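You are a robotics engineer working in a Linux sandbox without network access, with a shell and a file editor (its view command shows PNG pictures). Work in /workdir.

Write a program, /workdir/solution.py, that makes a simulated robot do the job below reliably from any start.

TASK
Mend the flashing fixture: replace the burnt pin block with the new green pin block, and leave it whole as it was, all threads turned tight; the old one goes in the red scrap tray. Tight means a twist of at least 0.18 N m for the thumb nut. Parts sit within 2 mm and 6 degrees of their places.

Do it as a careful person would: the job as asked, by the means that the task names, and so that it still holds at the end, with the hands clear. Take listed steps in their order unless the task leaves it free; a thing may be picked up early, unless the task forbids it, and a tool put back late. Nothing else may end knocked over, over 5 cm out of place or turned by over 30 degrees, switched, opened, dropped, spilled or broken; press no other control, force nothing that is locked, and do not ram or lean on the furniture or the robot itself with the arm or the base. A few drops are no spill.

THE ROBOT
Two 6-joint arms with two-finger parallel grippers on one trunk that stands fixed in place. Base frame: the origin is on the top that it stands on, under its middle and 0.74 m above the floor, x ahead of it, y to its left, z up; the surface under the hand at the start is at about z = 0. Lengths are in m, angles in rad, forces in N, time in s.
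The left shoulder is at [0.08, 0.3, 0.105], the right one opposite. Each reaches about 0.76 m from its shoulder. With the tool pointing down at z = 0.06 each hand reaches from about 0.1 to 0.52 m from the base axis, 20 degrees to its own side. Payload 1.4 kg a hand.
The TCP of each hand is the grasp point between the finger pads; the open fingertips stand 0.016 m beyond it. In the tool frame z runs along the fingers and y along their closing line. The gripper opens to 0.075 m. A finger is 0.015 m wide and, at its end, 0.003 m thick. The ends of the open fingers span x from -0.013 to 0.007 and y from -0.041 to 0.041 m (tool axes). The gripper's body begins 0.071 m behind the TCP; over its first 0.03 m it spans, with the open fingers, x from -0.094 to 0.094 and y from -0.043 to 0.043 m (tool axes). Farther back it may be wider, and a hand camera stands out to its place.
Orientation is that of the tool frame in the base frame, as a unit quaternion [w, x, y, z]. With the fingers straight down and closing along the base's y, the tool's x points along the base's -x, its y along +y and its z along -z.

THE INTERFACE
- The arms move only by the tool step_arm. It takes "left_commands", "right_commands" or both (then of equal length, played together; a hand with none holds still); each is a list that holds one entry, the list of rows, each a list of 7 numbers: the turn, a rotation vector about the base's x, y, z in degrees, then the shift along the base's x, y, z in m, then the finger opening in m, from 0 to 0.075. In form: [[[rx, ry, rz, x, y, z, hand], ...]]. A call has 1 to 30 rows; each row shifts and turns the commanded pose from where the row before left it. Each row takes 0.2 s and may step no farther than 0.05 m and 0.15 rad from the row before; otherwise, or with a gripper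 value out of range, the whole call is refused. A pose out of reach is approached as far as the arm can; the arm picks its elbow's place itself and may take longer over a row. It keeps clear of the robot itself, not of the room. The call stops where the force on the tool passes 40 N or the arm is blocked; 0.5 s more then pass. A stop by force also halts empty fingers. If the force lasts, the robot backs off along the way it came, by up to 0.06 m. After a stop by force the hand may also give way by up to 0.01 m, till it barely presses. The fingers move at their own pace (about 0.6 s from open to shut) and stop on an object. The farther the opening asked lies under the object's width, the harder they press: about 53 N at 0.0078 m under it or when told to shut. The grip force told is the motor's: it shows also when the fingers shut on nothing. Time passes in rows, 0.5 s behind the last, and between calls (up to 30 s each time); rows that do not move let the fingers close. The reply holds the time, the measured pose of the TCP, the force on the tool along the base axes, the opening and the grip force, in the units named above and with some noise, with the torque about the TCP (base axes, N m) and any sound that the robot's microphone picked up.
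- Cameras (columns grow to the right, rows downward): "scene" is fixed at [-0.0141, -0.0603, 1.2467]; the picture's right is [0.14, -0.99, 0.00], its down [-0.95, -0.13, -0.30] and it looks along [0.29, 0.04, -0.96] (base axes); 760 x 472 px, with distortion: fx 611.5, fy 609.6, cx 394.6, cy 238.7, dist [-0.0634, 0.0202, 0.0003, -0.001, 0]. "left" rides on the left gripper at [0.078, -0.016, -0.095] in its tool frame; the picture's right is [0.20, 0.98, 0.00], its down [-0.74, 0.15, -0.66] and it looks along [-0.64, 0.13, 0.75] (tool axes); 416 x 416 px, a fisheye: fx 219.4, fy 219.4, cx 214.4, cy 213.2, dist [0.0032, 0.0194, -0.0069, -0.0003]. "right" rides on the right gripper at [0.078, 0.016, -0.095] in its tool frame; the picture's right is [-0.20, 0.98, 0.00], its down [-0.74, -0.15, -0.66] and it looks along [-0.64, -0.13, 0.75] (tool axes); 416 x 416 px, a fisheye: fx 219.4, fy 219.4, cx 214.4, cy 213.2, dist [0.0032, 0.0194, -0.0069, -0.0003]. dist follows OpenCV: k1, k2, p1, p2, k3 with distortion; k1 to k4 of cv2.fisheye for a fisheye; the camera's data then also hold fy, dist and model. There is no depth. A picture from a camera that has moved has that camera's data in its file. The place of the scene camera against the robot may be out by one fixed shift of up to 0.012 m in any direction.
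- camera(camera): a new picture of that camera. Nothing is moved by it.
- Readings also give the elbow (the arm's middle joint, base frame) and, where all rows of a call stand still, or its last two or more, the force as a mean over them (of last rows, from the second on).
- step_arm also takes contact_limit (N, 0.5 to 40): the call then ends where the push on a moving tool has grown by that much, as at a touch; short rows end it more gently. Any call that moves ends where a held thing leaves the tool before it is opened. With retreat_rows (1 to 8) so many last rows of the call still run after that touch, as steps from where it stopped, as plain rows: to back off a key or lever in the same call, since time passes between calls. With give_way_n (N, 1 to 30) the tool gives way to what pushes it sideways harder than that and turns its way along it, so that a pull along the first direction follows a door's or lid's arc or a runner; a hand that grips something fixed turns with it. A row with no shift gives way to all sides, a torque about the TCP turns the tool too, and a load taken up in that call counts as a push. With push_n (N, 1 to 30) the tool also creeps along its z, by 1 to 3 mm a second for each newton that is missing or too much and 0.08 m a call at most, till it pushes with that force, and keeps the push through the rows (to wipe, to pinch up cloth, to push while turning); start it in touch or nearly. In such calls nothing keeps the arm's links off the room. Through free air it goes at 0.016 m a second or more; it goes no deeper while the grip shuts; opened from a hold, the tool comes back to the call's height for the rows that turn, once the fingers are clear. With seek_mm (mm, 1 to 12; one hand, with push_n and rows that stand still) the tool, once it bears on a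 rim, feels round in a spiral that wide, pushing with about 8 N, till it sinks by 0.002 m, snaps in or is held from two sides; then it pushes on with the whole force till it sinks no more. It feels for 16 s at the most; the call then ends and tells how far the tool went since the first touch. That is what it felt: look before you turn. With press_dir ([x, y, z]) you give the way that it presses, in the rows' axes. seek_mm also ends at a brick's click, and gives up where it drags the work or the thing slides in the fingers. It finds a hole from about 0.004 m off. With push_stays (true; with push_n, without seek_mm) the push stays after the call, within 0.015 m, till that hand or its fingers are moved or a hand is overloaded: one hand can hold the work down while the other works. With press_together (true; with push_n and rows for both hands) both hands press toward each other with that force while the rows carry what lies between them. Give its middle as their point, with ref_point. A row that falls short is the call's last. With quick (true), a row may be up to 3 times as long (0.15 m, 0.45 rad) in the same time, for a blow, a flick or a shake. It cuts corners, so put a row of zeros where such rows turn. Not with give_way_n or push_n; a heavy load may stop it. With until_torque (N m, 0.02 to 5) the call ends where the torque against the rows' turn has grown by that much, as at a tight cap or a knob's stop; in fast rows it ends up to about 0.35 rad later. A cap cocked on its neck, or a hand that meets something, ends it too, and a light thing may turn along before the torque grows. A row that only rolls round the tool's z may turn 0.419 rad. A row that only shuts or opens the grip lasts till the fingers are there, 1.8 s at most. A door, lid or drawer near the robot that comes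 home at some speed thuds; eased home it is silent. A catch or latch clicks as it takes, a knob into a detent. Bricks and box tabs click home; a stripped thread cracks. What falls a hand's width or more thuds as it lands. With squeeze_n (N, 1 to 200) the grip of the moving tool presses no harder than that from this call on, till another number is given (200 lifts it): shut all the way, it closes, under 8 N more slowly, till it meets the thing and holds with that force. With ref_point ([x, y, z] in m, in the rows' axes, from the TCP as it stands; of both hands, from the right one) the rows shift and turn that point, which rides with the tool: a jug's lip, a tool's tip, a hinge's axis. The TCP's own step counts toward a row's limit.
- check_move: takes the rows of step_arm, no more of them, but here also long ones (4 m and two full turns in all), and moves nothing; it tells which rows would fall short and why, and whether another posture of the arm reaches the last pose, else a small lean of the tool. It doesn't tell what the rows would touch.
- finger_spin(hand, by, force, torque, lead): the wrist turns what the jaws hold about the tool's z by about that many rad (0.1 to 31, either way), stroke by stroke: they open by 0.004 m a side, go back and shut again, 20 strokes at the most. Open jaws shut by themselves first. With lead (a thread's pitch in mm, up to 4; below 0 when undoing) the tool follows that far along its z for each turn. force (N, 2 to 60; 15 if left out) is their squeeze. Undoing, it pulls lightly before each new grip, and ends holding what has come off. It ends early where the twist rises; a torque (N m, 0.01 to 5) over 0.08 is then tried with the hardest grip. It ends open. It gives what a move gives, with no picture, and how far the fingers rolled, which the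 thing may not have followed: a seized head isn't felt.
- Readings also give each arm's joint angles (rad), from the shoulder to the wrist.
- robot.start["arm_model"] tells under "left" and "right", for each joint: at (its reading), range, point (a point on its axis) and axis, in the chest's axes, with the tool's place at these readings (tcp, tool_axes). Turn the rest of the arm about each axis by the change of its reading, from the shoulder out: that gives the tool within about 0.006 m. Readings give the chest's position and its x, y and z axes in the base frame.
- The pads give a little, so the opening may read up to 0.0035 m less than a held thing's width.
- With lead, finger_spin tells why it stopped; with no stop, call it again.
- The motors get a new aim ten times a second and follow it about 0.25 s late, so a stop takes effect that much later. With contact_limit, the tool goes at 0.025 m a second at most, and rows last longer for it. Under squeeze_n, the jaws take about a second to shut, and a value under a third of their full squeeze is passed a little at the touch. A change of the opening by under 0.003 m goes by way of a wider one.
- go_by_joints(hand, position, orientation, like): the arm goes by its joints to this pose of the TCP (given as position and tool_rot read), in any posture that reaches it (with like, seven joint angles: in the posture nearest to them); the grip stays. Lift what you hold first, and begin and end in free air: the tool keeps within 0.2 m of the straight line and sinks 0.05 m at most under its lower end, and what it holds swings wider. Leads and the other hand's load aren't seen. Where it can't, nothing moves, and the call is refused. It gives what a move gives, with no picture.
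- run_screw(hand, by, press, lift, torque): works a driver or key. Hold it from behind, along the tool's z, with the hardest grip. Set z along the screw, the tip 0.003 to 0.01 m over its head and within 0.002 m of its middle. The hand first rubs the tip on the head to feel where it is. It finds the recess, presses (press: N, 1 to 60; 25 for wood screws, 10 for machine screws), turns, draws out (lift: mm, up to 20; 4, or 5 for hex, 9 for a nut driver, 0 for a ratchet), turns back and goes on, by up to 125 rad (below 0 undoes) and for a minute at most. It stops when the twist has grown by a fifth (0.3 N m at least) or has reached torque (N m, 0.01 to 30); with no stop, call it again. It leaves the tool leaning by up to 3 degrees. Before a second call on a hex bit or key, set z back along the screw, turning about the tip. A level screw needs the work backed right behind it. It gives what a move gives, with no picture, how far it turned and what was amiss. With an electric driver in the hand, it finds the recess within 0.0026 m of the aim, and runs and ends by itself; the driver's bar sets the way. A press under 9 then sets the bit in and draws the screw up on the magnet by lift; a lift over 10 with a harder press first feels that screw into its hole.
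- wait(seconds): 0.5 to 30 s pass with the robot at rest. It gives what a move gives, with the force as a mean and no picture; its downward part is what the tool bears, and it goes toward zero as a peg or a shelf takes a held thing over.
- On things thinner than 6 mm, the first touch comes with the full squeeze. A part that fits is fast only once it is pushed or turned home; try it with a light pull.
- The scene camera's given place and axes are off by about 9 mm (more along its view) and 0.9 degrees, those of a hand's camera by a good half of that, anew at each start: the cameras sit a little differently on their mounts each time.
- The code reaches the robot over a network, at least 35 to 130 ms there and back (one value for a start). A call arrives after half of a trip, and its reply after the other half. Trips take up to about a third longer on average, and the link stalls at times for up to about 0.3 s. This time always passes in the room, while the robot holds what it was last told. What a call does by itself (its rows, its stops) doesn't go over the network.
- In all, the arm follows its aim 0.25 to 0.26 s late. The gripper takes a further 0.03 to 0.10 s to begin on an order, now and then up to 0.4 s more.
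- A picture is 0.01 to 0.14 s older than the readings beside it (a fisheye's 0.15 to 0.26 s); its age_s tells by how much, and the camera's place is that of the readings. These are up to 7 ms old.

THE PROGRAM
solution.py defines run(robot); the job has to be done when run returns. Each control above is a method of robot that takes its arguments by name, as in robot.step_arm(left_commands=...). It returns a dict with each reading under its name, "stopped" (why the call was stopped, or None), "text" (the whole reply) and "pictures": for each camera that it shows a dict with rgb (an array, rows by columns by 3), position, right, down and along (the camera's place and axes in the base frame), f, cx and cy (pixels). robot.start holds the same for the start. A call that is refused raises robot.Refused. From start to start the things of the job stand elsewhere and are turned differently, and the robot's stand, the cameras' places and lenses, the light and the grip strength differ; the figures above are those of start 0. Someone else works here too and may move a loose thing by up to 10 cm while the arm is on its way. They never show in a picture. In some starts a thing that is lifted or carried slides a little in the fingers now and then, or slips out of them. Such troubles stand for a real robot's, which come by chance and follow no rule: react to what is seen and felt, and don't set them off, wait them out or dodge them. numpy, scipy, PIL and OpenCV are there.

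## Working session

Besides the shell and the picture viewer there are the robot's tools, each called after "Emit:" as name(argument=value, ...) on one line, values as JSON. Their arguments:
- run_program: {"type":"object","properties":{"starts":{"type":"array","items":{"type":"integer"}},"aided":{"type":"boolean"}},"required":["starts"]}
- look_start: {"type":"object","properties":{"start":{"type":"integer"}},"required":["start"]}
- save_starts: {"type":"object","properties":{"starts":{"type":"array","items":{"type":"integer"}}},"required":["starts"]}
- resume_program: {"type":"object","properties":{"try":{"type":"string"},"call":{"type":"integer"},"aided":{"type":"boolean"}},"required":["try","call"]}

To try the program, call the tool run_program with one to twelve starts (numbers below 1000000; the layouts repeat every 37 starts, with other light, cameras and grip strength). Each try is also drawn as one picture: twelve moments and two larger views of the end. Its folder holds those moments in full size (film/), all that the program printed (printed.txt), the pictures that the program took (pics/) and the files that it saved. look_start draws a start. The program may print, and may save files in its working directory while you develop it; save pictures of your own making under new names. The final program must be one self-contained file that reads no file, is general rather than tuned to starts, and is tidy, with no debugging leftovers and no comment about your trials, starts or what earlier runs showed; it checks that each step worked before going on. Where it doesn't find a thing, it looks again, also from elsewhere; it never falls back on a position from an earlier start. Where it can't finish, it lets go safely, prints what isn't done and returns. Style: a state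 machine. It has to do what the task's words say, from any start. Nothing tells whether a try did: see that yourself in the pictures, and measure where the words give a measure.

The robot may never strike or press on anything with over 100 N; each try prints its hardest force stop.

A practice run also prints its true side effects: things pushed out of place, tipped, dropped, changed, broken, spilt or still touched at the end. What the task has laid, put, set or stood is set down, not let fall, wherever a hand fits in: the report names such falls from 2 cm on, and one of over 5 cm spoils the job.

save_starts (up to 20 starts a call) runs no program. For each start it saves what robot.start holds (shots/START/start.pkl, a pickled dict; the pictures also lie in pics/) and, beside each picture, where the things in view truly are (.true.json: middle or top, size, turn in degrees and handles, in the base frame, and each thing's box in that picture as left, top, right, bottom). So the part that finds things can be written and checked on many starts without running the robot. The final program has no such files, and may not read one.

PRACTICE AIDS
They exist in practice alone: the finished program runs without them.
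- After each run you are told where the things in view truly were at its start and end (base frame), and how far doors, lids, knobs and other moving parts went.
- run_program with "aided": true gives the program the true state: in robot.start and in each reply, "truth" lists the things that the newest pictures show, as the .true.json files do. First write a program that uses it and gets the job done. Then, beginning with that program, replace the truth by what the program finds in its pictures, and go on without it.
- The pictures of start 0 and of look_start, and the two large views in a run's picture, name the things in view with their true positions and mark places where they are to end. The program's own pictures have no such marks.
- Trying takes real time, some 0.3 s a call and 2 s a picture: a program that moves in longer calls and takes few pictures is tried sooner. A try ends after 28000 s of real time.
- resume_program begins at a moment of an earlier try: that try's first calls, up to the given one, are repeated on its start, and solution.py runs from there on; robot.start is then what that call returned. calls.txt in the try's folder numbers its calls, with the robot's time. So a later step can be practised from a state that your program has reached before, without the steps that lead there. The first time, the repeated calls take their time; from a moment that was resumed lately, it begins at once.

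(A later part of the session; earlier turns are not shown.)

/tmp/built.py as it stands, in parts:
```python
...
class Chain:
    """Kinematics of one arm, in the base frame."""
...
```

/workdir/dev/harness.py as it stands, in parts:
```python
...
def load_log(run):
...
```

```bash
cd /workdir; cat dev/src/d_arm.py
```

```text
# ---------------------------------------------------------------- arms

class Chain:
    """Kinematics of one arm, in the base frame."""

    def __init__(self, start, hand):
        model = start["arm_model"][hand]
        chest = pose(start["chest position"], squared_up(np.array(start["chest axes"]).T))
        used = norm(np.array(model["axis"])) > 0.5
        self.zero, self.limits = np.array(model["at"])[used], np.array(model["range"])[used]
        self.limits[2, 0] = 0.68  # with a straighter elbow the arm no longer follows its commands
        self.points = apply(chest, np.array(model["point"])[used])
        self.axes = unit(np.array(model["axis"])[used] @ chest[:3, :3].T)
        self.tool = chest @ pose(model["tcp"], squared_up(np.array(model["tool_axes"]).T))

    def forward(self, joints):
        """The tool's frame and its Jacobian."""
        frame, axes, points = np.eye(4), [], []
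        for point, axis, turn in zip(self.points, self.axes, rot(self.axes * (joints - self.zero)[:, None])):
            axes.append(frame[:3, :3] @ axis)
            points.append(apply(frame, point))
            frame = frame @ pose(point - turn @ point, turn)
        frame = frame @ self.tool
        return frame, np.vstack([np.cross(axes, frame[:3, 3] - np.array(points)).T, np.array(axes).T])

    def bearing(self, position):
        way = position[:2] - self.points[0, :2]
        return np.arctan2(way[1], way[0])

    def heading(self, tool):
        """The tool's turn about the vertical, counted so that the wrist never has to pass its stop."""
        bearing = self.bearing(tool[:3, 3])
        return bearing + wrap(yaw_of(tool[:3, :3] @ DOWN) - bearing)

    def between(self, start, goal, pace, turn):
        """Tool frames from start to goal, at most pace and turn apart."""
        ends = []
        for frame in (start, goal):
            yaw = self.heading(frame)
            ends.append(np.r_[frame[:3, 3], yaw, rotvec(frame[:3, :3] @ DOWN @ rot_z(-yaw))])
        way = ends[1] - ends[0]
        count = int(np.ceil(max(norm(way[:3]) / pace, (abs(way[3]) + norm(way[4:])) / turn, 1)))
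        return [pose(x[:3], rot(x[4:]) @ rot_z(x[3]) @ DOWN) for x in np.linspace(*ends, count + 1)]

    def solve(self, tool):
        """Joint angles for this tool frame, and whether they reach it."""
        joints, bearing = self.zero.copy(), self.bearing(tool[:3, 3])
        joints[0] = bearing * self.axes[0, 2]
        joints[5] = (self.heading(tool) - bearing) * self.axes[5, 2]
        for _ in range(25):
            frame, jacobian = self.forward(joints)
            error = gap(tool, frame)
            if np.abs(error).max() < 1e-4:
                return joints, True
            step = np.linalg.solve(jacobian.T @ jacobian + 1e-5 * np.eye(6), jacobian.T @ error)
            joints = joints + step * min(1, 0.4 / np.abs(step).max())
        return joints, False

    def slack(self, tool):
        """How far the joints stay from their stops; below zero if out of reach."""
        joints, reached = self.solve(tool)
        return min((joints - self.limits[:, 0]).min(), (self.limits[:, 1] - joints).min()) if reached else -1.0


LEVEL_HAND = 62 * DEG  # the lean from which the hand lies low over the mat


def tool_at(position, yaw, lean=0.0):
    """A tool frame that points down, turned by yaw and leaning away from its camera by lean."""
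    return pose(position, rot_z(yaw) @ rot([0, -lean, 0]) @ DOWN)


def lean_of(tool):
    return tilt_of(tool[:3, :3] @ DOWN)


def way_out(tool):
    """The shift that has to come before the hand can rise: when nearly level it has a finger under its load."""
    return unit(tool[:3, 2] * [-1, -1, 0]) * 0.035 * (lean_of(tool) > LEVEL_HAND)


class Link:
    """The robot and its newest readings."""

    def __init__(self, robot):
        self.robot, self.reply = robot, robot.start

    def call(self, name, **arguments):
        try:
            self.reply = getattr(self.robot, name)(**arguments)
        except self.robot.Refused as refusal:
            raise Trouble(f"{name} was refused: {refusal}")
        return self.reply

    def shot(self, camera):
        return self.robot.camera(camera=camera)["pictures"][camera]


class Arm:
    """One arm. It learns from its pictures how far the true tool lies from the readings."""

    # The error is that of six joint offsets, a fixed shift, and a part that changes as it moves.
    WANDER = spread(1.8, 1.8, 1.8, 0.5, 0.5, 0.5)
    PLAY = spread(0.6, 0.6, 0.6, 0.2, 0.2, 0.2)
    SPARE = 0.009  # the least that the fingers open beyond a thing's width

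    def __init__(self, link, hand):
        start = link.robot.start
        self.link, self.hand = link, hand
        self.side = 1 if hand == "left" else -1
        self.chain = Chain(start, hand)
        self.home = self.aim = self.last_look = self.reading()
        self.opening = 0.075
        self.load = self.grip = None  # the part in the fingers, and how it was taken
        self.hold = self.first_hold = None  # its frame in the tool's, now and at first
        self.hold_seen = False
        self.mount = inv(self.reading()) @ Picture(start["pictures"][hand]).told
        self.state = np.zeros(15)
        self.doubt = np.diag(np.r_[np.array([1, 0.7, 0.7, 2.5, 2.5, 2.5]) * DEG, 0.02, 0.02, 0.003, np.zeros(6)] ** 2)
        self.doubt[9:, 9:] = self.WANDER

    def read(self, name):
        return np.array(self.link.reply[f"{self.hand}_{name}"], float)

    def reading(self):
        return pose(self.read("position"), Rotation.from_quat(np.roll(self.read("tool_rot"), -1)).as_matrix())

    def error_map(self, reading):
        jacobian = self.chain.forward(self.chain.solve(reading)[0])[1]
        return np.hstack([jacobian, np.eye(6)[:, :3], np.eye(6)])

    def kept(self, reading):
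        """How much of the error seen in the last picture still holds at this reading."""
        step = gap(reading, self.last_look)
        return np.exp(-norm(step[:3]) / 0.25 - norm(step[3:]) / 2.0)

    def error(self, reading):
        return self.error_map(reading) @ (self.state * np.repeat([1, self.kept(reading)], [9, 6]))

    def tool(self):
        """The best guess of where the tool truly is."""
        reading = self.reading()
        return moved(reading, self.error(reading))

    def reading_for(self, tool):
        reading = tool
        for _ in range(2):
            reading = moved(tool, -self.error(reading))
        return reading

    def slack(self, tool):
        return self.chain.slack(self.reading_for(tool))

    def reachable(self, tool, margin=1.5 * DEG):
        """The tool frame, leaning outward as little as is needed to reach it; None if out of reach."""
        bearing = self.chain.bearing(tool[:3, 3])
        for lean in np.r_[0:8:1.5, 9:41:3] * DEG:
            leaning = moved(tool, np.array([0, 0, 0, np.sin(bearing), -np.cos(bearing), 0]) * lean)
            if self.slack(leaning) > margin:
                return leaning
        return None

    def clears_body(self, tool):
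        """Whether the hand can come down to this frame without meeting the robot itself."""
        goal = raised(self.reading_for(tool), -0.003)
        frames = self.chain.between(self.aim, raised(goal, 0.1), 0.1, 0.4) + [goal]
        rows = self.rows([gap(after, before) for before, after in zip(frames, frames[1:])])
        return "robot's body" not in self.link.robot.check_move(**rows)["text"]

    def path(self, start, goal, turn=0.26):
        """Tool frames that it can reach, along the straight way from start to goal."""
        frames = [self.reachable(frame) for frame in self.chain.between(start, goal, 0.02, turn)]
        if any(frame is None for frame in frames[1:]):
            raise Trouble(f"the way is out of the {self.hand} arm's reach")
        return [start] + frames[1:]

    # Looking

    def find_mount(self):
        """Measure where the camera sits, from the fingers in its picture; tells whether it could."""
        mount = fit_mount(Picture(self.link.shot(self.hand)), self.mount, float(self.read("opening")))
        if mount is not None:
            self.mount = mount
        return mount is not None

    def look(self):
        """A picture from the hand, with the camera's place as well as it is known."""
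        reading, keep = self.reading(), self.kept(self.reading())
        fade = np.repeat([1, keep], [9, 6])
        self.state, self.doubt = self.state * fade, self.doubt * np.outer(fade, fade)
        self.doubt[9:, 9:] += (1 - keep ** 2) * self.WANDER + self.PLAY
        self.last_look = reading
        picture = Picture(self.link.shot(self.hand))
        picture.mask_hand(self.mount, float(self.read("opening")))
        picture.camera = self.tool() @ self.mount
        return picture

    def tool_doubt(self):
        errors = self.error_map(self.reading())
        return errors @ self.doubt @ errors.T

    def take_bearings(self, picture, parts, others=(), least=0.55):
        """Correct the tool's place by parts whose places are known."""
        tool, prior = self.tool(), self.tool_doubt()

        def place(step):
            return inv(moved(tool, step) @ self.mount)

        def guess():
            reach, middle = np.clip(3.5 * np.sqrt(prior[0, 0] + prior[1, 1]), 0.008, 0.05), parts[0][1]
            _, seen = search(picture, middle, [(shape, inv(middle) @ at) for shape, at in parts], reach,
                             np.array([-3, 0, 3]) * DEG, others)
            return gap(middle @ inv(seen) @ tool, tool)

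        fit = best_fit(picture, place, prior, parts, others, guess)
        fit.good = fit.quality >= least and fit.count >= 30
        if fit.good:
            gain = self.doubt @ self.error_map(self.reading()).T @ np.linalg.inv(prior)
            self.state = self.state + gain @ fit.step
            self.doubt = self.doubt - gain @ (prior - fit.covariance) @ gain.T
            picture.camera = self.tool() @ self.mount
        return fit

    def find_hold(self, picture):
        """Measure how the load sits in the fingers; tells whether it could.

        Depth shows poorly, so once the hold has been seen a change is put down to a slide along the fingers.
        """
        def place(step):
            return inv(self.mount) @ moved(self.first_hold, step)

        prior = spread(0.7 if self.hold_seen else 1.5, 0.4, 3, 0.5, 2.5, self.load.twist)
        parts, last = [(self.load.shape, np.eye(4))], gap(self.hold, self.first_hold)
        fit = Fit(picture, place, prior, parts, step=last, reaches=(4, 3, 2, 2))
        if fit.quality < 0.8:
            slides = [np.array([x, 0, z, 0, pivot * DEG, 0]) for x in (-0.004, 0, 0.004)
                      for z in (0, 0.004) for pivot in (-8, 0, 8)]
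            other = max((Fit(picture, place, 4 * prior, parts, step=last + slide) for slide in slides),
                        key=lambda f: f.quality)
            if other.quality > fit.quality + 0.1:
                fit = other
        if fit.quality < 0.6:
            return False
        self.hold = moved(self.first_hold, fit.step)
        if not self.hold_seen:
            self.first_hold, self.hold_seen = moved(self.first_hold, fit.step * np.eye(6)[0]), True
        return True

    def carried(self):
        """The load as a list of (shape, frame)."""
        return [(self.load.shape, self.tool() @ self.hold)] if self.load else []

    def present_grip(self):
        return self.grip._replace(tool=inv(self.hold))

    # Moving

    def call(self, name, **arguments):
        reply = self.link.call(name, **arguments)
        if self.load and self.read("opening") < self.grip.width - 0.006:
            self.load.frame, self.load, self.aim = self.tool() @ self.hold, None, self.reading()
            raise Trouble("it slipped out of the fingers")
        return reply

    def rows(self, steps):
        return {f"{self.hand}_commands": [[[*map(float, step[3:] / DEG), *map(float, step[:3]), float(self.opening)]
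                                           for step in steps]]}

    def play(self, steps, **options):
        """Run rows, given as steps; returns why they ended early, or None."""
        for first in range(0, len(steps), 30):
            reply = self.call("step_arm", **self.rows(steps[first:first + 30]), **options)
            if reply["stopped"] or "out of reach" in reply["text"]:
                self.aim = self.reading()
                return reply["stopped"] or "out of reach"
            for step in steps[first:first + 30]:
                self.aim = moved(self.aim, step)
        return None

    def steps(self, readings, pace):
        frames = [frame for a, b in zip([self.aim] + readings, readings)
                  for frame in self.chain.between(a, b, pace, min(0.13, 8 * pace))[1:]]
        return [gap(after, before) for before, after in zip([self.aim] + frames, frames)]

    def try_move(self, *tools, pace=0.025, **options):
        """Go through these true tool frames; returns why it ended early, or None."""
        return self.play(self.steps([self.reading_for(tool) for tool in tools], pace) + [np.zeros(6)], **options)

    def move(self, *tools, **options):
        why = self.try_move(*tools, **options)
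        if why:
            raise Trouble(f"the {self.hand} arm did not get through: {why}")

    def roll(self, start, end, **options):
        """Wait for the fingers to get to their opening, then turn briskly on the spot."""
        readings = [self.reading_for(frame) for frame in self.path(start, end, 0.35)[1:]]
        steps = [gap(after, before) for before, after in zip([self.aim] + readings, readings)]
        why = self.play([np.zeros(6), *steps, np.zeros(6)], quick=True, **options)
        if why:
            raise Trouble(f"the {self.hand} wrist did not get round: {why}")

    def trim(self):
        """Count the next move from where the tool has come to rest, so that its sag is made up for."""
        self.aim = self.reading()

    def settle(self, tool, within=0.0007):
        """Work the tool onto this frame against the joints' friction.

        It always arrives from above: only then does it keep its line when it goes on down.
        """
        goal = self.reading_for(tool)
        if norm(gap(goal, self.aim)[:3]) > 0.003:
            self.move(tool, pace=0.004)
        for gain in (1, 0.6, 0.6, 0.6):
            error = gap(goal, self.reading())
            if norm(error[:3] * [1, 1, 0.6]) < within and norm(error[3:5]) < DEG and abs(error[5]) < 0.5 * DEG:
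                break
            if norm(error[:3]) > 0.012:
                raise Trouble(f"the {self.hand} hand is held off its place")
            self.aim = moved(goal, -gain * error)
            self.move(*self.path(tool, raised(tool, 0.007))[1:], tool, pace=0.003)
        self.aim = goal

    def lower(self, tool, expected, most=13):
        """Go down towards this frame till the tool bears on something; tells whether it does.

        Friction can pass for a touch, so one above the expected height must take a push of most.
        """
        limit, goal = 4, self.reading_for(tool)
        for _ in range(12):
            before = self.tool()[2, 3]
            why = self.try_move(tool, pace=0.002, contact_limit=limit)
            if why == "out of reach":
                raise Trouble(f"the {self.hand} arm cannot reach down there")
            if not why:
                return False
            self.aim = raised(goal, self.aim[2, 3] - goal[2, 3])
            if before - self.tool()[2, 3] < 0.0007:
                if before < expected or limit >= most:
                    break
                limit += 3
        return True

    def jiggle(self, tool):
        """Ease off and come down again, swaying about this frame's line so that the load finds its opening."""
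        start, frames = raised(tool, self.tool()[2, 3] + 0.003 - tool[2, 3]), []
        for k in range(28):
            sway, way = 0.0022 * np.sin(k * np.pi / 3), 0.26 * k
            frames.append(moved(start, np.array([sway * np.cos(way), sway * np.sin(way), -0.0002 * k,
                                                 0, 0, np.sin(0.7 * k) * DEG])))
        self.move(*frames, raised(start, -0.0056))

    def draw(self, tool):
        """Pull the load up to this frame; tells whether it came."""
        for _ in range(6):
            before = self.tool()[2, 3]
            why = self.try_move(*self.path(self.tool(), tool)[1:], pace=0.004, contact_limit=14)
            if not why or self.tool()[2, 3] - before < 0.001:
                break
        return tool[2, 3] - self.tool()[2, 3] < 0.008

    def sink_to(self, z):
        """The tool frame straight under the present one, at this height."""
        tool = self.tool()
        return raised(tool, z - tool[2, 3])

    def open(self, opening):
        self.load, self.opening = None, min(opening, 0.075)
        self.play([np.zeros(6)] * 3)

    def let_go(self):
        """Open the fingers wide enough to be clear of whatever is between them."""
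        self.open(self.opening or max(float(self.read("opening")) + self.SPARE, 0.035))

    def loosen(self):
        """Work the fingers: that frees the joints, and the hand sinks to where it will be when they shut."""
        for change in (-0.008, 0.008):
            self.open(self.opening + change)

    def shut(self, squeeze):
        """Shut the fingers; returns the opening at which they stop."""
        self.opening = 0.0
        self.play([np.zeros(6)] * 6, squeeze_n=squeeze)
        return float(self.read("opening"))

    def take(self, part, grip, hold):
        self.load, self.grip, self.hold, self.first_hold, self.hold_seen = part, grip, hold, hold, False

    def release(self):
        """Take the push off the load, and let go of it."""
        self.play([np.r_[0.0012 * UP, 0, 0, 0]])
        self.open(self.grip.width + self.SPARE)
```

```bash
cd /workdir; sed -n 262,296p dev/src/e_bench.py; grep -n "BRIDGE" dev/src/b_shapes.py; sed -n '/^BRIDGE_FOOT/,/^NUT/p' dev/src/b_shapes.py; cat dev/t34.py dev/t35.py dev/t32.py; tail -12 runs/059_start176/calls.txt | cut -c1-260; sed -n '180,208p' runs/059_start172/calls.txt | cut -c1-200
```

```text
            for angle in np.arctan(np.array([0.011, 0.023]) / span):
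                turn = rot_z(yaw_of(frame)) @ rot(np.cross(way, UP) * angle)
                height = thing.top * np.cos(angle) + span / 2 * np.sin(angle)
                leaning = pose(eye + (top - eye) * (height - eye[2]) / (top[2] - eye[2]) - thing.top * turn[:, 2], turn)
                if clearance(apply(leaning, thing.points[thing.points @ way > 0]), others) < 0.004:
                    yield leaning

    def best_place(self, picture, thing):
        """How well and where a loose thing shows: about where it was, or else anywhere."""
        def best_of(frames):
            fits = [self.fit(picture, thing, frame, self.TILTED if is_propped(frame) or thing.lie else self.LEVEL)
                    for frame in frames if frame is not None]
            return max((fit for fit in fits if not self.is_other_nut(picture, thing, fit[1])),
                       key=lambda x: x[0], default=(0, None))

        quality, frame = best_of(self.resting(thing))
        if quality < 0.8:
            better, perch = best_of(self.perches(thing))
            if better >= 0.8:
                quality, frame = better, perch
                self.label_read &= thing is not self.new
        if isinstance(thing, Part) and quality and norm(gap(frame, self.seat_of(thing))[:2]) < 0.006:
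            flat, seated = self.fit(picture, thing, levelled(frame, thing.seat[2, 3]), self.FLAT)
            if flat > min(quality - 0.1, 0.75):
                quality, frame = flat, seated
        if quality < 0.85:
            levels = self.LEVELS if thing.frame is not None and is_propped(thing.frame) else [0]
            better, elsewhere = best_of(self.discover(picture, thing, level) for level in levels)
            if 0 < better < 0.85 and thing.handled and thing.lie == UPRIGHT:
                leaning = best_of(self.leanings(picture, thing, elsewhere))
                if leaning[0] > max(better + 0.08, 0.8):
                    better, elsewhere = leaning
            if better > max(quality + 0.1, 0.68):
                quality, frame = better, elsewhere
                self.label_read &= thing is not self.new
130:BRIDGE_FOOT = 0.008
131:BRIDGE, LYING_BRIDGE = ([Box("red", (0.011, 0.07), 0.0093, 0.019, bevel=0.0005),
132:                         *(Cylinder(hue, BRIDGE_FOOT, 0, 0.008, (0, y)) for y in (-STUD_Y, STUD_Y))]
BRIDGE_FOOT = 0.008
BRIDGE, LYING_BRIDGE = ([Box("red", (0.011, 0.07), 0.0093, 0.019, bevel=0.0005),
                         *(Cylinder(hue, BRIDGE_FOOT, 0, 0.008, (0, y)) for y in (-STUD_Y, STUD_Y))]
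                        for hue in (None, "not red"))
NUT, NUT_COLLAR = [Cylinder("brass", 0.0128, 0.004, 0.014)], Cylinder("brass", 0.0065, 0, 0.003)
"""t34.py RUN... : sequential locate after the last drop, then the planner's verdict"""
from lib import *
from harness import *
from t27 import pics
import re,os
def refresh(job):
    b=job.bench; nb=Bench()
    for p,q in zip([b.old,b.new,*b.stack],[nb.old,nb.new,*nb.stack]):
        p.__class__=q.__class__
        p.lies=q.lies; p.lay(p.lie)
ims=[]; NP=int(os.environ.get('NP',4))
for run in sys.argv[1:]:
    log=load_log('../runs/'+run)
    class R: start=log[0][2]; Refused=Exception
    tr=open(f'../runs/{run}/trace.txt').read().splitlines(); drop=[l for l in tr if 'DROP' in l][-1]; n0=int(drop.split('[')[1].split(']')[0])
    true=np.array(eval(re.search(r'DROP (\[.*?\])',drop).group(1))); c=np.array([x for x in log[0][2]['truth'] if x['name']=='nest plate'][0]['centre'])*1000*[1,1,0] if not isinstance(log[0][2]['truth'],dict) else 0
    job,_,n=Logged(R).load(f'../runs/{run}/st/{n0:04d}_recover.pkl'); refresh(job); b=job.bench; t=job.part
    print('==',run,t.name,'true mid',true-c,drop.split(']')[-1])
    P=list(pics(run,log,n0,n0+40)); P=P[:2]+P[2:][::max(1,len(P)//NP)]
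    for k,p in P[:NP]:
        t0=time.time(); ok=b.locate(p,t); rel=inv(b.base.frame)@t.frame; mid=apply(rel,(t.points.max(0)+t.points.min(0))/2); q=b.fit(p,t,t.frame,b.TILTED)[0]
        print('  ',k,ok,'lie',t.lie,mid*1000,f'yaw {yaw_of(rel)/DEG:.0f} tilt {tilt_of(rel)/DEG:.0f} q{q:.2f} {time.time()-t0:.1f}s','take',job.planner.can_take(t))
        q=np.round(p.where(apply(t.frame,t.points).mean(0)[None])[0]).astype(int).clip(0,415); h=100 if t.size.max()>.1 else 60; sc=100/h
        im=cv2.resize(np.pad(p.rgb,((h,h),(h,h),(0,0)))[q[1]:q[1]+2*h,q[0]:q[0]+2*h],(200,200),interpolation=cv2.INTER_CUBIC)
        if ok:
            for x in p.where(outline(p.camera[:3,3],[(t.shape,t.frame)])[0])[::2]: cv2.circle(im,tuple(np.round((x-q+h+.5)*sc-.5).astype(int).tolist()),0,(0,255,255),-1)
        cv2.putText(im,f'{run[-3:]}:{k}',(3,14),0,.5,(255,255,0),1); ims.append(im)
sheet(ims,8)
from lib import *
from harness import *
from t27 import pics
def refresh(job):
    b=job.bench; nb=Bench()
    for p,q in zip([b.old,b.new,*b.stack],[nb.old,nb.new,*nb.stack]): p.__class__=q.__class__; p.lies=q.lies; p.lay(p.lie)
Arm.clears_body=lambda s,t:True
todo=[]
for run,n0,k1 in (('058_start169',165,167),('058_start173',180,183),('058_start176',154,161)):
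    log=load_log('../runs/'+run)
    class R: start=log[0][2]; Refused=Exception
    job,_,n=Logged(R).load(f'../runs/{run}/st/{n0:04d}_recover.pkl'); refresh(job); b=job.bench; t=job.part; P=job.planner
    for k,p in pics(run,log,n0,k1): b.locate(p,t)
    todo.append((run,job,0))
while todo:
    run,job,depth=todo.pop(0); b=job.bench; t=job.part; P=job.planner
    t0=time.time(); e,a,g=P.choose_hold(t,True); print(run,t.lie,a.hand,f'e{e:.1f}',g.kind,g.makeshift,f'lean {lean_of(g.tool)/DEG:.0f} {time.time()-t0:.1f}s')
    tool=t.frame@g.tool; a.take(t,g,inv(g.tool)); b.vacate(t)
    if not g.makeshift: a.take(t,g._replace(makeshift=True),a.hold@t.tip(g))
    t0=time.time(); spot=P.choose_spot(a,a.present_grip(),t); end=spot@inv(a.hold); pts=apply(end,hand_points(.019))
    print('   spot',spot[:3,3]*1000,f'yaw {yaw_of(spot)/DEG:.0f} effort {P.effort(a,a.present_grip(),t,spot):.1f} lean {lean_of(end)/DEG:.0f} low {pts[:,2].min()*1000:.1f} slack {a.slack(end)/DEG:.0f} {time.time()-t0:.1f}s',a.chain.solve(end)[0],way_out(end))
    a.tool=lambda tool=tool:raised(tool,.012)
    try: r=P.route(a,raised(end,.035)); print('   route',len(r),max(f[2,3] for f in r))
    except Trouble as x: print('   ',x)
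    if t.lie and depth<3:
        a.load=None; t.frame=spot; t.spot=None; todo.append((run,job,depth+1))
"""t32.py RUN... : crops of the first pictures after the last drop, with the belief at the next state"""
from lib import *
from harness import *
from t27 import pics
rows=[]; NP=4
for run in sys.argv[1:]:
    log=load_log('../runs/'+run)
    class R: start=log[0][2]; Refused=Exception
    tr=open(f'../runs/{run}/trace.txt').read().splitlines(); drop=[l for l in tr if 'DROP' in l][-1]; n0=int(drop.split('[')[1].split(']')[0])
    S=[]
    for f in sorted(glob.glob(f'../runs/{run}/st/*.pkl')):
        if int(f.split('/')[-1][:4])>=n0:
            job,name,n=Logged(R).load(f); S.append((n,job.part))
    ims=[]; P=list(pics(run,log,n0,n0+40)); P=[P[0]]+P[1:][::max(1,len(P)//NP)]
    for k,p in P[:NP]:
        t=[t for n,t in S if n>=k]; t=t[0] if t else S[-1][1]
        q=np.round(p.where(apply(t.frame,t.points).mean(0)[None])[0]).astype(int).clip(0,415); h=100 if t.size.max()>.1 else 60; sc=100/h
        im=cv2.resize(np.pad(p.rgb,((h,h),(h,h),(0,0)))[q[1]:q[1]+2*h,q[0]:q[0]+2*h],(200,200),interpolation=cv2.INTER_CUBIC)
        for x in p.where(outline(p.camera[:3,3],[(t.shape,t.frame)])[0])[::2]: cv2.circle(im,tuple(np.round((x-q+h+.5)*sc-.5).astype(int).tolist()),0,(0,255,255),-1)
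        cv2.putText(im,f'{run[-3:]}:{k}',(3,14),0,.5,(255,255,0),1); ims.append(im)
    rows+=ims+[np.zeros((200,200,3),np.uint8)]*(NP-len(ims))
sheet(rows,8)
185 464.4 s step_arm
186 465.4 s step_arm
187 466.7 s step_arm
188 467.5 s step_arm
189 468.8 s step_arm
190 469.6 s step_arm
191 470.9 s step_arm
192 471.7 s step_arm
193 472.9 s step_arm
194 473.8 s step_arm
195 475.0 s step_arm
196 475.9 s step_arm
180 404.9 s camera
181 406.4 s check_move
182 409.3 s step_arm
183 409.4 s camera
184 411.3 s step_arm
185 411.4 s camera
186 413.7 s step_arm
187 415.7 s step_arm
188 417.8 s step_arm
189 419.8 s step_arm
190 421.2 s step_arm
191 421.3 s camera
192 428.0 s step_arm
193 429.2 s step_arm
194 430.9 s step_arm
195 431.0 s camera
196 431.8 s check_move
197 434.1 s step_arm
198 434.2 s camera
199 436.7 s step_arm
200 436.8 s camera
201 442.1 s step_arm
202 444.1 s step_arm
203 446.1 s step_arm
204 448.1 s step_arm
205 450.2 s step_arm
206 451.6 s step_arm
207 452.9 s step_arm
208 454.9 s step_arm
```

```bash
cd /workdir/dev; cat harness.py | head -80; cat t27.py | head -30; cat > t38.py <<'E'
from lib import *
from harness import *
run=sys.argv[1]; a,z=int(sys.argv[2]),int(sys.argv[3]); hand=sys.argv[4]
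log=load_log('../runs/'+run)
for k in range(a,min(z,len(log))):
    name,args,r=log[k][:3]
    if name!='step_arm': print(k,name); continue
    rows=np.array(args[hand+'_commands'][0]); t=r['text']
    print(k,len(rows),np.round(rows[:,:3].sum(0),1),np.round(rows[:,3:6].sum(0)*1000,1),rows[-1,6],'pos',np.round(np.array(r[hand+'_position'])*1000,1),'F',r[hand+'_wrist_force'],'j',np.round(r[hand+'_joint angles'],2), r['stopped'] or '', [l for l in t.splitlines() if 'reach' in l][:1])
E
python t38.py 059_start176 176 190 left; python t38.py 059_start172 180 208 right
```

```text
"""Development wrapper: logs every call, and can replay a log."""
import pickle,os
def load_log(run):
    import glob,numpy as np
    from PIL import Image
    log=pickle.load(open(run+'/log.pkl','rb')); cams=[(k['camera'],r) for n,k,r in log if n=='camera']
    fs=sorted(glob.glob(run+'/pics/*.png'),key=lambda f:int(os.path.basename(f).split('_')[0])); fs=fs[len(fs)-len(cams):]
    for f,(c,r) in zip(fs,cams):
        assert f.endswith(c+'.png'),(f,c)
        if r['pictures'][c]['rgb'] is None: r['pictures'][c]['rgb']=np.asarray(Image.open(f).convert('RGB'))
    return log
class Logged:
    def __init__(s,robot):
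        s.robot=robot; s.start=robot.start; s.Refused=robot.Refused; s.log=[('start',{},robot.start)]
    def __getattr__(s,name):
        if name.startswith('__'): raise AttributeError(name)
        def f(**k):
            r=getattr(s.robot,name)(**k); q=r
            if name=='camera':
                q=dict(r,pictures={c:dict(p,rgb=None) for c,p in r['pictures'].items()})
            s.log.append((name,k,q)); return r
        return f
    def save(s): pickle.dump(s.log,open('log.pkl','wb'))
    def truth(s,name):
        for e in s.log[::-1]:
            t=e[-1].get('truth')
            if t:
                t=[x for x in (t['things'] if isinstance(t,dict) else t) if x['name']==name and 'centre' in x]
                if t: return t
    def dump(s,obj,name):
        class P(pickle.Pickler):
            def persistent_id(_,o): return 'robot' if o is s else None
        with open(name,'wb') as f: P(f).dump(obj)
    def load(s,name):
        class U(pickle.Unpickler):
            def persistent_load(_,p): return s
        return U(open(name,'rb')).load()
class Replay:
    """Plays a log back, whatever is asked."""
    class Refused(Exception): pass
    def __init__(s,path): s.log=load_log(os.path.dirname(path)); s.start=s.log[0][2]; s.i=0
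    def __getattr__(s,name):
        if name.startswith('__'): raise AttributeError(name)
        def f(**k):
            s.i+=1; assert s.log[s.i][0]==name,(s.i,name,s.log[s.i][0]); return s.log[s.i][2]
        return f
"""locate a part in the pictures after a state: t27.py RUN STATE PART LAST"""
from lib import *
from harness import *
def fresh(run,state):
    log=load_log('../runs/'+run)
    class R: start=log[0][2]; Refused=Exception
    job,_,n=Logged(R).load(f'../runs/{run}/st/{state}.pkl'); old=job.bench; b=Bench()
    for x,y in zip((b.base,b.tray,b.old,b.new,*b.stack),(old.base,old.tray,old.old,old.new,*old.stack)):
        x.frame,x.seated=y.frame,y.seated
    b.scrapped,b.label_read,b.bare=old.scrapped,old.label_read,old.bare
    return b,log,n
def pics(run,log,a,z):
    for l in pickle.load(open(f'../runs/{run}/looks.pkl','rb')):
        if a<l['n']<=z and len(l['parts'][0][0])>3:
            p=Picture(log[l['n']][2]['pictures'][l['hand']]); p.mask_hand(l['mount'],l['opening']); p.camera=l['camera']; yield l['n'],p
if __name__=='__main__':
    run,state,part,z=sys.argv[1:5]
    b,log,n=fresh(run,state); t=getattr(b,part); t.handled=True; f0=t.frame; ims=[]
    for k,p in pics(run,log,n,int(z)):
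        t.frame=f0; b.label_read=False
        if hasattr(t,'lay'): t.lay(0)
        t0=time.time(); ok=b.locate(p,t)
        print(k,ok,t.lie,b.label_read,t.frame[:3,3]*1000,f'yaw {yaw_of(t.frame)/DEG:.0f} tilt {tilt_of(t.frame)/DEG:.0f} {time.time()-t0:.1f}s')
        im=p.rgb.copy()
        if ok:
            for q in p.where(apply(t.frame,t.points)): cv2.circle(im,tuple(np.round(q).astype(int).tolist()),0,(255,0,255),-1)
        ims.append(im)
    sheet(ims[:8],4)
176 camera
177 30 [-91.2  24.   89.3] [-123.   209.9   79.1] 0.0 pos [264.3 205.4 103.4] F [1.3, -0.8, 0.1] j [-0.36 -0.37  0.    2.68  0.43  0.4   0.42]  []
178 4 [ 0. -0.  0.] [ -0.2  -0.1 -48.3] 0.0 pos [260.1 203.5  57. ] F [-0.2, 0.3, 0.0] j [-0.36 -0.2   0.    2.8   0.15  0.39  0.42]  []
179 camera
180 6 [ 0.4 -0.9  0.2] [ -1.   -0.7 -28.5] 0.0 pos [259.  203.1  27.9] F [-0.1, 0.7, -0.1] j [-0.36 -0.05  0.    2.88 -0.1   0.39  0.41]  []
181 11 [-0.  0. -0.] [ -0.    0.  -18.2] 0.0 pos [259.4 201.9  23.4] F [0.4, 0.3, -2.3] j [-0.36  0.02  0.    2.88 -0.18  0.36  0.41] stopped in row 8 (left hand): the force on the tool changed by as much as was asked; the commanded pose now lies on the row's line, as far along as the tool got []
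182 6 [-0.  0. -0.] [ 0.   0.  -9.5] 0.0 pos [259.2 202.   22.9] F [0.8, 0.9, -0.5] j [-0.36  0.02  0.    2.88 -0.18  0.36  0.42] stopped in row 3 (left hand): the force on the tool changed by as much as was asked; the commanded pose now lies on the row's line, as far along as the tool got []
183 1 [0. 0. 0.] [0.  0.  1.2] 0.0 pos [259.9 202.   23.6] F [0.4, 0.6, -3.0] j [-0.35  0.01  0.    2.88 -0.16  0.37  0.42]  []
184 3 [0. 0. 0.] [0. 0. 0.] 0.019 pos [260.2 201.8  25. ] F [-0.6, -0.1, 0.4] j [-0.36  0.01  0.    2.88 -0.16  0.36  0.42]  []
185 10 [-0.1 -0.1  0.4] [-13.5  31.7   1.2] 0.019 pos [246.4 234.3  22.7] F [0.8, -1.3, 0.1] j [-0.56  0.1   0.    2.72  0.41  0.35 -0.12]  []
186 7 [0.6 1.1 0. ] [ 1.   0.6 37.6] 0.019 pos [246.  234.   26.3] F [-0.1, 0.1, -1.1] j [-0.56  0.08  0.    2.72  0.44  0.35 -0.13]  ["left hand out of reach, approached as far as the arm can: row 2 (row 2: the arm would meet the robot's body; short by 0.006 m and 0.0 rad)"]
187 3 [0. 0. 0.] [0. 0. 0.] 0.019 pos [246.  234.   26.3] F [-0.4, 0.6, -1.6] j [-0.56  0.08  0.    2.72  0.44  0.35 -0.13]  []
188 5 [ 0. -0.  0.] [ 0.1  0.  25.1] 0.019 pos [246.  234.   26.3] F [-0.3, 0.8, -0.9] j [-0.56  0.08  0.    2.72  0.44  0.35 -0.13]  ["left hand out of reach, approached as far as the arm can: row 1 (row 1: the arm would meet the robot's body; short by 0.006 m and 0.0 rad)"]
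189 3 [0. 0. 0.] [0. 0. 0.] 0.019 pos [246.  234.   26.4] F [-1.0, 0.8, -1.4] j [-0.56  0.08  0.    2.72  0.44  0.35 -0.13]  []
180 camera
181 check_move
182 10 [-0.6 -0.3 21.2] [-96.2 -11.9 -42.3] 0.042 pos [207.4 -53.2  70.6] F [-0.1, -0.2, 1.4] j [ 1.13  0.11  0.    1.92  1.02  1.55 -0.79]  []
183 camera
184 5 [ 0.3 -0.2  1.1] [  1.9   2.4 -28.1] 0.042 pos [209.  -50.8  43.4] F [-0.1, -1.2, 2.0] j [ 1.13  0.14  0.    2.    0.91  1.55 -0.81]  []
185 camera
186 6 [-0.1 -0.   0.8] [ 0.5 -0.5 -2.5] 0.042 pos [211.2 -50.7  40. ] F [-0.7, 0.8, 0.7] j [ 1.12  0.15  0.    2.    0.9   1.55 -0.83]  []
187 7 [ 0.  0. -0.] [-1.  -0.3  0.5] 0.042 pos [210.3 -50.4  41.1] F [0.5, 0.9, 0.5] j [ 1.13  0.14  0.    2.    0.9   1.55 -0.83]  []
188 7 [ 0.1  0.  -0.1] [-0.5 -0.5 -0.1] 0.042 pos [209.4 -51.7  40. ] F [0.9, 0.0, 1.4] j [ 1.13  0.14  0.    2.01  0.9   1.55 -0.83]  []
189 7 [-0.  -0.  -0.1] [0.1 0.3 0.5] 0.042 pos [208.8 -51.2  42. ] F [-0.6, -0.2, -0.1] j [ 1.13  0.14  0.    2.    0.9   1.55 -0.83]  []
190 4 [-0.  0.  0.] [  0.1  -0.  -17.1] 0.042 pos [208.5 -51.3  25. ] F [-0.7, -1.3, 1.1] j [ 1.13  0.16  0.    2.05  0.83  1.55 -0.83]  []
191 camera
192 26 [ 15.  -41.2  -2.7] [-16.8  -6.2   3.1] 0.042 pos [189.  -58.6  31.6] F [-10.7, -0.9, 15.9] j [ 1.45 -0.09  0.    2.43  0.44  2.05 -0.61] stopped in row 20 (right hand): the force on the tool passed its limit at 47 N (the readings are from after the stop); the commanded pose is now the measured one []
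193 3 [0. 0. 0.] [0. 0. 0.] 0.042 pos [188.9 -58.6  31.6] F [-10.2, -1.6, 15.1] j [ 1.45 -0.09  0.    2.42  0.45  2.05 -0.61]  []
194 5 [-0.1  0.1  0.1] [ 0.1 -0.3 25.3] 0.042 pos [190.5 -62.5  52.3] F [0.0, 0.6, -1.5] j [ 1.44 -0.13  0.    2.36  0.56  2.04 -0.62]  []
195 camera
196 check_move
197 8 [ 13.1 -10.9   3. ] [ 5.3  2.3 25.4] 0.042 pos [193.7 -61.6  76.5] F [0.6, 1.2, 1.0] j [ 1.51 -0.35  0.    2.56  0.32  2.18 -0.68]  []
198 camera
199 5 [ 0.6 -0.3  0.4] [  0.1   0.7 -27.3] 0.042 pos [195.6 -61.6  51.2] F [-0.6, -0.8, 1.2] j [ 1.5  -0.29  0.    2.65  0.15  2.19 -0.7 ]  []
200 camera
201 4 [ 2.1 -0.1  2.4] [ 3.4  0.5 -0.8] 0.042 pos [198.  -61.9  49.6] F [-0.3, 1.2, 0.4] j [ 1.48 -0.33  0.    2.7   0.07  2.16 -0.75]  []
202 7 [ 0.6 -0.2  0.6] [1.3 2.9 0. ] 0.042 pos [199.  -58.5  50.4] F [-0.6, 0.2, 0.5] j [ 1.48 -0.33  0.    2.71  0.04  2.15 -0.77]  []
203 7 [-0.1  0.1 -0.1] [ 0.2 -0.3 -0.5] 0.042 pos [200.  -58.5  50.9] F [0.1, -0.8, 1.3] j [ 1.47 -0.33  0.    2.71  0.04  2.14 -0.78]  []
204 7 [-0.  -0.1 -0.1] [-0.4 -0.3 -0.8] 0.042 pos [198.4 -58.3  49.2] F [1.6, -0.5, 0.7] j [ 1.48 -0.33  0.    2.71  0.04  2.14 -0.77]  []
205 7 [ 0.1 -0.  -0.4] [ 0.5 -0.4  0.3] 0.042 pos [198.9 -59.5  48. ] F [-1.3, 0.9, 0.8] j [ 1.48 -0.33  0.    2.72  0.03  2.14 -0.77]  []
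206 4 [-0.1  0.   0. ] [ -0.1   0.1 -17.2] 0.042 pos [225.1 -64.7  39.6] F [3.7, 0.4, 1.6] j [ 1.38 -0.26  0.    2.75 -0.1   2.14 -0.89] stopped in row 4 (right hand): the force on the tool passed its limit at 72 N (the readings are from after the stop); the commanded pose is now the measured one []
207 3 [0. 0. 0.] [0. 0. 0.] 0.042 pos [201.2 -56.1  41.2] F [1.0, 1.2, -0.9] j [ 1.48 -0.29  0.    2.74 -0.06  2.15 -0.79]  []
```

```bash
cd /workdir; ls runs/059_start172/pics | sed -n '1,200p' | tr '\n' ' ' | cut -c1-1500; ls runs/059_start172 runs/059_start172/film
```

```text
000_left.json 000_left.png 000_right.json 000_right.png 000_scene.json 000_scene.png 001_scene.json 001_scene.png 003_left.json 003_left.png 004_left.json 004_left.png 007_left.json 007_left.png 010_left.json 010_left.png 014_right.json 014_right.png 015_right.json 015_right.png 018_right.json 018_right.png 020_right.json 020_right.png 027_right.json 027_right.png 029_right.json 029_right.png 095_right.json 095_right.png 098_right.json 098_right.png 105_right.json 105_right.png 109_right.json 109_right.png 111_right.json 111_right.png 119_right.json 119_right.png 121_right.json 121_right.png 178_right.json 178_right.png 187_right.json 187_right.png 189_right.json 189_right.png 197_right.json 197_right.png 200_right.json 200_right.png 202_right.json 202_right.png 206_right.json 206_right.png 213_right.json 213_right.png 216_scene.json 216_scene.png 218_right.json 218_right.png 221_right.json 221_right.png 223_right.json 223_right.png 229_right.json 229_right.png 234_right.json 234_right.png 237_right.json 237_right.png 239_right.json 239_right.png 249_right.json 249_right.png 252_right.json 252_right.png 258_left.json 258_left.png 261_left.json 261_left.png 266_right.json 266_right.png 268_right.json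 268_right.png 271_right.json 271_right.png 274_right.json 274_right.png 277_right.json 277_right.png 280_right.json 280_right.png 282_right.json 282_right.png 286_left.json 286_left.png 289_left.json 289_left.png 294_right.json 294_right.png 296_right.json 296_right.png 301_left.j
runs/059_start172:
calls.txt
film
film.png
log.pkl
looks.pkl
pics
printed.txt
solution.py
st
trace.txt

runs/059_start172/film:
00_0s.png
01_19s.png
02_59s.png
03_84s.png
04_106s.png
05_156s.png
06_208s.png
07_297s.png
08_370s.png
09_452s.png
10_653s.png
11_697s.png
```

```bash
cd /workdir/dev; cat src/b_shapes.py | sed -n '100,184p'; grep -n "def hand_points" -A22 src/*.py | cut -d- -f3- | head -40; cat ed.py; python - <<'E'
from lib import *
from harness import *
log=load_log('../runs/059_start173')
c=Chain(log[0][2],'left'); print(np.round(c.limits,2),np.round(c.zero,2))
for k in range(219,318):
    n,a,r=log[k][:3]
    if n=='step_arm':
        h='left' if 'left_commands' in a else 'right'; j=r[h+'_joint angles']
        if abs(j[5]-1.57)>.6: print(k,h,np.round(j,2))
E
```

```text
    def distance(self, points):
        return self.solid.distance(apply(self.back, points))


def circle(count):
    angles = np.linspace(0, 2 * np.pi, count, endpoint=False)
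    return np.column_stack([np.cos(angles), np.sin(angles), np.zeros(count)])


def facing_edges(eye, points, along, face_a, face_b, bevel):
    """Edge points that face the eye: place, direction, outward normal, whether on the outline."""
    view = unit(eye - points)
    a, b = (view * face_a).sum(1), (view * face_b).sum(1)
    out = unit(np.cross(along, view))
    out *= np.sign((out * (face_a + face_b)).sum(1))[:, None]
    rim = (a > 0) != (b > 0)
    keep = rim | ((a > 0.15) & (b > 0.15))
    points = points + bevel * (np.where(rim[:, None], out, unit(face_a + face_b)) - face_a - face_b)
    return points[keep], along[keep], out[keep], rim[keep]


# Each shape is a list of solids around its own foot, the one that is easiest to spot first.
# The fixture's long side runs along y.
STUD_Y, STUD_SHOULDER, STUD_TOP = 0.056, 0.057, 0.071
BASE = [Box("blue", (0.045, 0.08), 0, 0.018, bevel=0.0015), Box(None, (0.012, 0.102), 0, 0.004),
        Box("not blue", (0.0248, 0.0248), 0.018, 0.022),
        *(Cylinder(hue, radius, z0, z1, (0, y)) for y in (-STUD_Y, STUD_Y) for hue, radius, z0, z1 in
          ((None, 0.008, 0.018, 0.03), ("not blue", 0.008, 0.0339, 0.034), (None, 0.003, 0.034, STUD_TOP)))]
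PLATE = [Box("tan", (0.025, 0.072), 0, 0.006)]
BRIDGE_FOOT = 0.008
BRIDGE, LYING_BRIDGE = ([Box("red", (0.011, 0.07), 0.0093, 0.019, bevel=0.0005),
                         *(Cylinder(hue, BRIDGE_FOOT, 0, 0.008, (0, y)) for y in (-STUD_Y, STUD_Y))]
                        for hue in (None, "not red"))
NUT, NUT_COLLAR = [Cylinder("brass", 0.0128, 0.004, 0.014)], Cylinder("brass", 0.0065, 0, 0.003)
BOARD_DISC = 0.0028
BOARD = [Box("tape", (0.0075, 0.0033), 0.003, 0.008, (0.0012, 0.0105), spacing=0.001),
         Cylinder("white", 0.0175, 0.0027, BOARD_DISC),
         Box(None, (0.0075, 0.0102), 0.003, 0.008, (0.001, -0.003)), Cylinder(None, 0.0045, 0.003, 0.007, (-0.0105, 0))]
NEW_BLOCK = [Box("green", (0.021, 0.021), 0, 0.015)]
OLD_BLOCK = [Box("brown", (0.021, 0.021), 0, 0.015)]
TRAY = [Tub("red", 0.055, 0.028, 0.003)]
POSTS = np.array([[0.02, 0.0], [0.08, 0.3], [0.08, -0.3]])  # the scene camera's pole and the shoulders

# A finger in the tool frame: z, x of its far edge, its thickness. The near edge is straight.
FINGER = np.array([[0.016, -0.0057, 0.0026], [0.0, -0.0202, 0.0055], [-0.012, -0.0312, 0.0077],
                   [-0.025, -0.0429, 0.0132], [-0.05, -0.0655, 0.0237], [-0.06, -0.074, 0.026]])
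FINGER_NEAR = 0.0057
FINGER_TIP = 0.016
FINGER_REACH = 0.017  # from the TCP to where the fingertips touch


def finger_edges(z, opening, side):
    """Points at heights z on a finger's outer, near and far edge."""
    far, thick = (np.interp(-z, -FINGER[:, 0], FINGER[:, k]) for k in (1, 2))
    slope = np.clip(0.002 - z, 0, None) * 0.062
    near = np.full(len(z), FINGER_NEAR)
    return [np.column_stack([x, side * (opening / 2 + y), z])
            for x, y in ((near, thick), (near, slope), (far, slope))]


def hand_points(opening):
    """Points in the tool frame that enclose the fingers, the gripper's body, its camera and the wrist."""
    heights = np.arange(FINGER_REACH, -0.06, -0.004)
    points = [0.04 * circle(8) + UP * z for z in np.arange(-0.08, -0.23, -0.02)]
    for side in (-1, 1):
        outer, near, _ = finger_edges(heights, opening, side)
        back = np.interp(heights, (-0.044, FINGER_REACH), (-0.094, -0.008))
        for edge in (outer, near):
            points += [edge + np.outer(share * (back - FINGER_NEAR), (1, 0, 0)) for share in (0, 0.5, 1)]
        points.append([[x, side * y, z] for x, y, z in ((-0.094, 0.05, -0.071), (0.01, 0.05, -0.071),
                                                        (0.1, 0.03, -0.075), (0.1, 0.03, -0.11))])
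    return np.vstack(points)


def shape_points(shape):
    return np.vstack([solid.samples[0][::2] for solid in shape])


def clearance(points, parts):
    """The least distance between the points and the parts, given as (shape, frame)."""
    return min((solid.distance(apply(inv(frame), points)).min(initial=1)
                for shape, frame in parts for solid in shape), default=1)


src/b_shapes.py:161:def hand_points(opening):
    """Points in the tool frame that enclose the fingers, the gripper's body, its camera and the wrist."""
    heights = np.arange(FINGER_REACH, -0.06, -0.004)
    points = [0.04 * circle(8) + UP * z for z in np.arange(-0.08, -0.23, -0.02)]
    for side in (-1, 1):
        outer, near, _ = finger_edges(heights, opening, side)
        back = np.interp(heights, (-0.044, FINGER_REACH), (-0.094, -0.008))
        for edge in (outer, near):
            points += [edge + np.outer(share * (back - FINGER_NEAR), (1, 0, 0)) for share in (0, 0.5, 1)]
        points.append([[x, side * y, z] for x, y, z in ((-0.094, 0.05, -0.071), (0.01, 0.05, -0.071),
                                                        (0.1, 0.03, -0.075), (0.1, 0.03, -0.11))])
    return np.vstack(points)


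def shape_points(shape):
    return np.vstack([solid.samples[0][::2] for solid in shape])


def clearance(points, parts):
    """The least distance between the points and the parts, given as (shape, frame)."""
    return min((solid.distance(apply(inv(frame), points)).min(initial=1)
                for shape, frame in parts for solid in shape), default=1)

def sub(f,a,b):
    f='/workdir/dev/src/'+[x for x in __import__('os').listdir('/workdir/dev/src') if x.startswith(f)][0]
    s=open(f).read(); assert s.count(a)==1,(f,s.count(a),a); open(f,'w').write(s.replace(a,b))
def cut(f,a,z,b):
    """replace from a up to (not including) z"""
    f='/workdir/dev/src/'+[x for x in __import__('os').listdir('/workdir/dev/src') if x.startswith(f)][0]
    s=open(f).read(); assert s.count(a)==1,(f,s.count(a),a); i=s.index(a); j=s.index(z,i+1) if z else len(s); open(f,'w').write(s[:i]+b+s[j:])
[[-2.58  3.02]
 [-1.54  2.06]
 [ 0.68  3.05]
 [-1.54  1.54]
 [ 0.03  3.11]
 [-2.06  2.06]] [0.   0.43 1.34 1.37 1.56 0.01]
261 left [-0.46 -0.02  0.    2.64  0.36  0.36  0.14]
263 left [-0.46  0.1   0.    2.68  0.22  0.36  0.1 ]
264 left [-0.46  0.15  0.    2.69  0.15  0.32  0.11]
265 left [-0.46  0.15  0.    2.7   0.13  0.32  0.12]
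266 left [-0.46  0.14  0.    2.7   0.14  0.32  0.12]
267 left [-0.46  0.13  0.    2.69  0.15  0.32  0.12]
268 left [-0.63  0.24  0.    2.56  0.63  0.34 -0.36]
269 left [-0.63  0.06  0.    2.52  0.82  0.34 -0.34]
```

```bash
cd /workdir/dev; sed -i 's/^def fresh/def fresh/' t27.py; time python t32.py 059_start169 059_start173 059_start172 059_start170
```

```text
real	0m6.041s
user	0m5.729s
sys	0m0.378s
```

View /workdir/dev/v/a.png

```text
The path /workdir/dev/v/a.png does not exist. Please provide a valid path.
```

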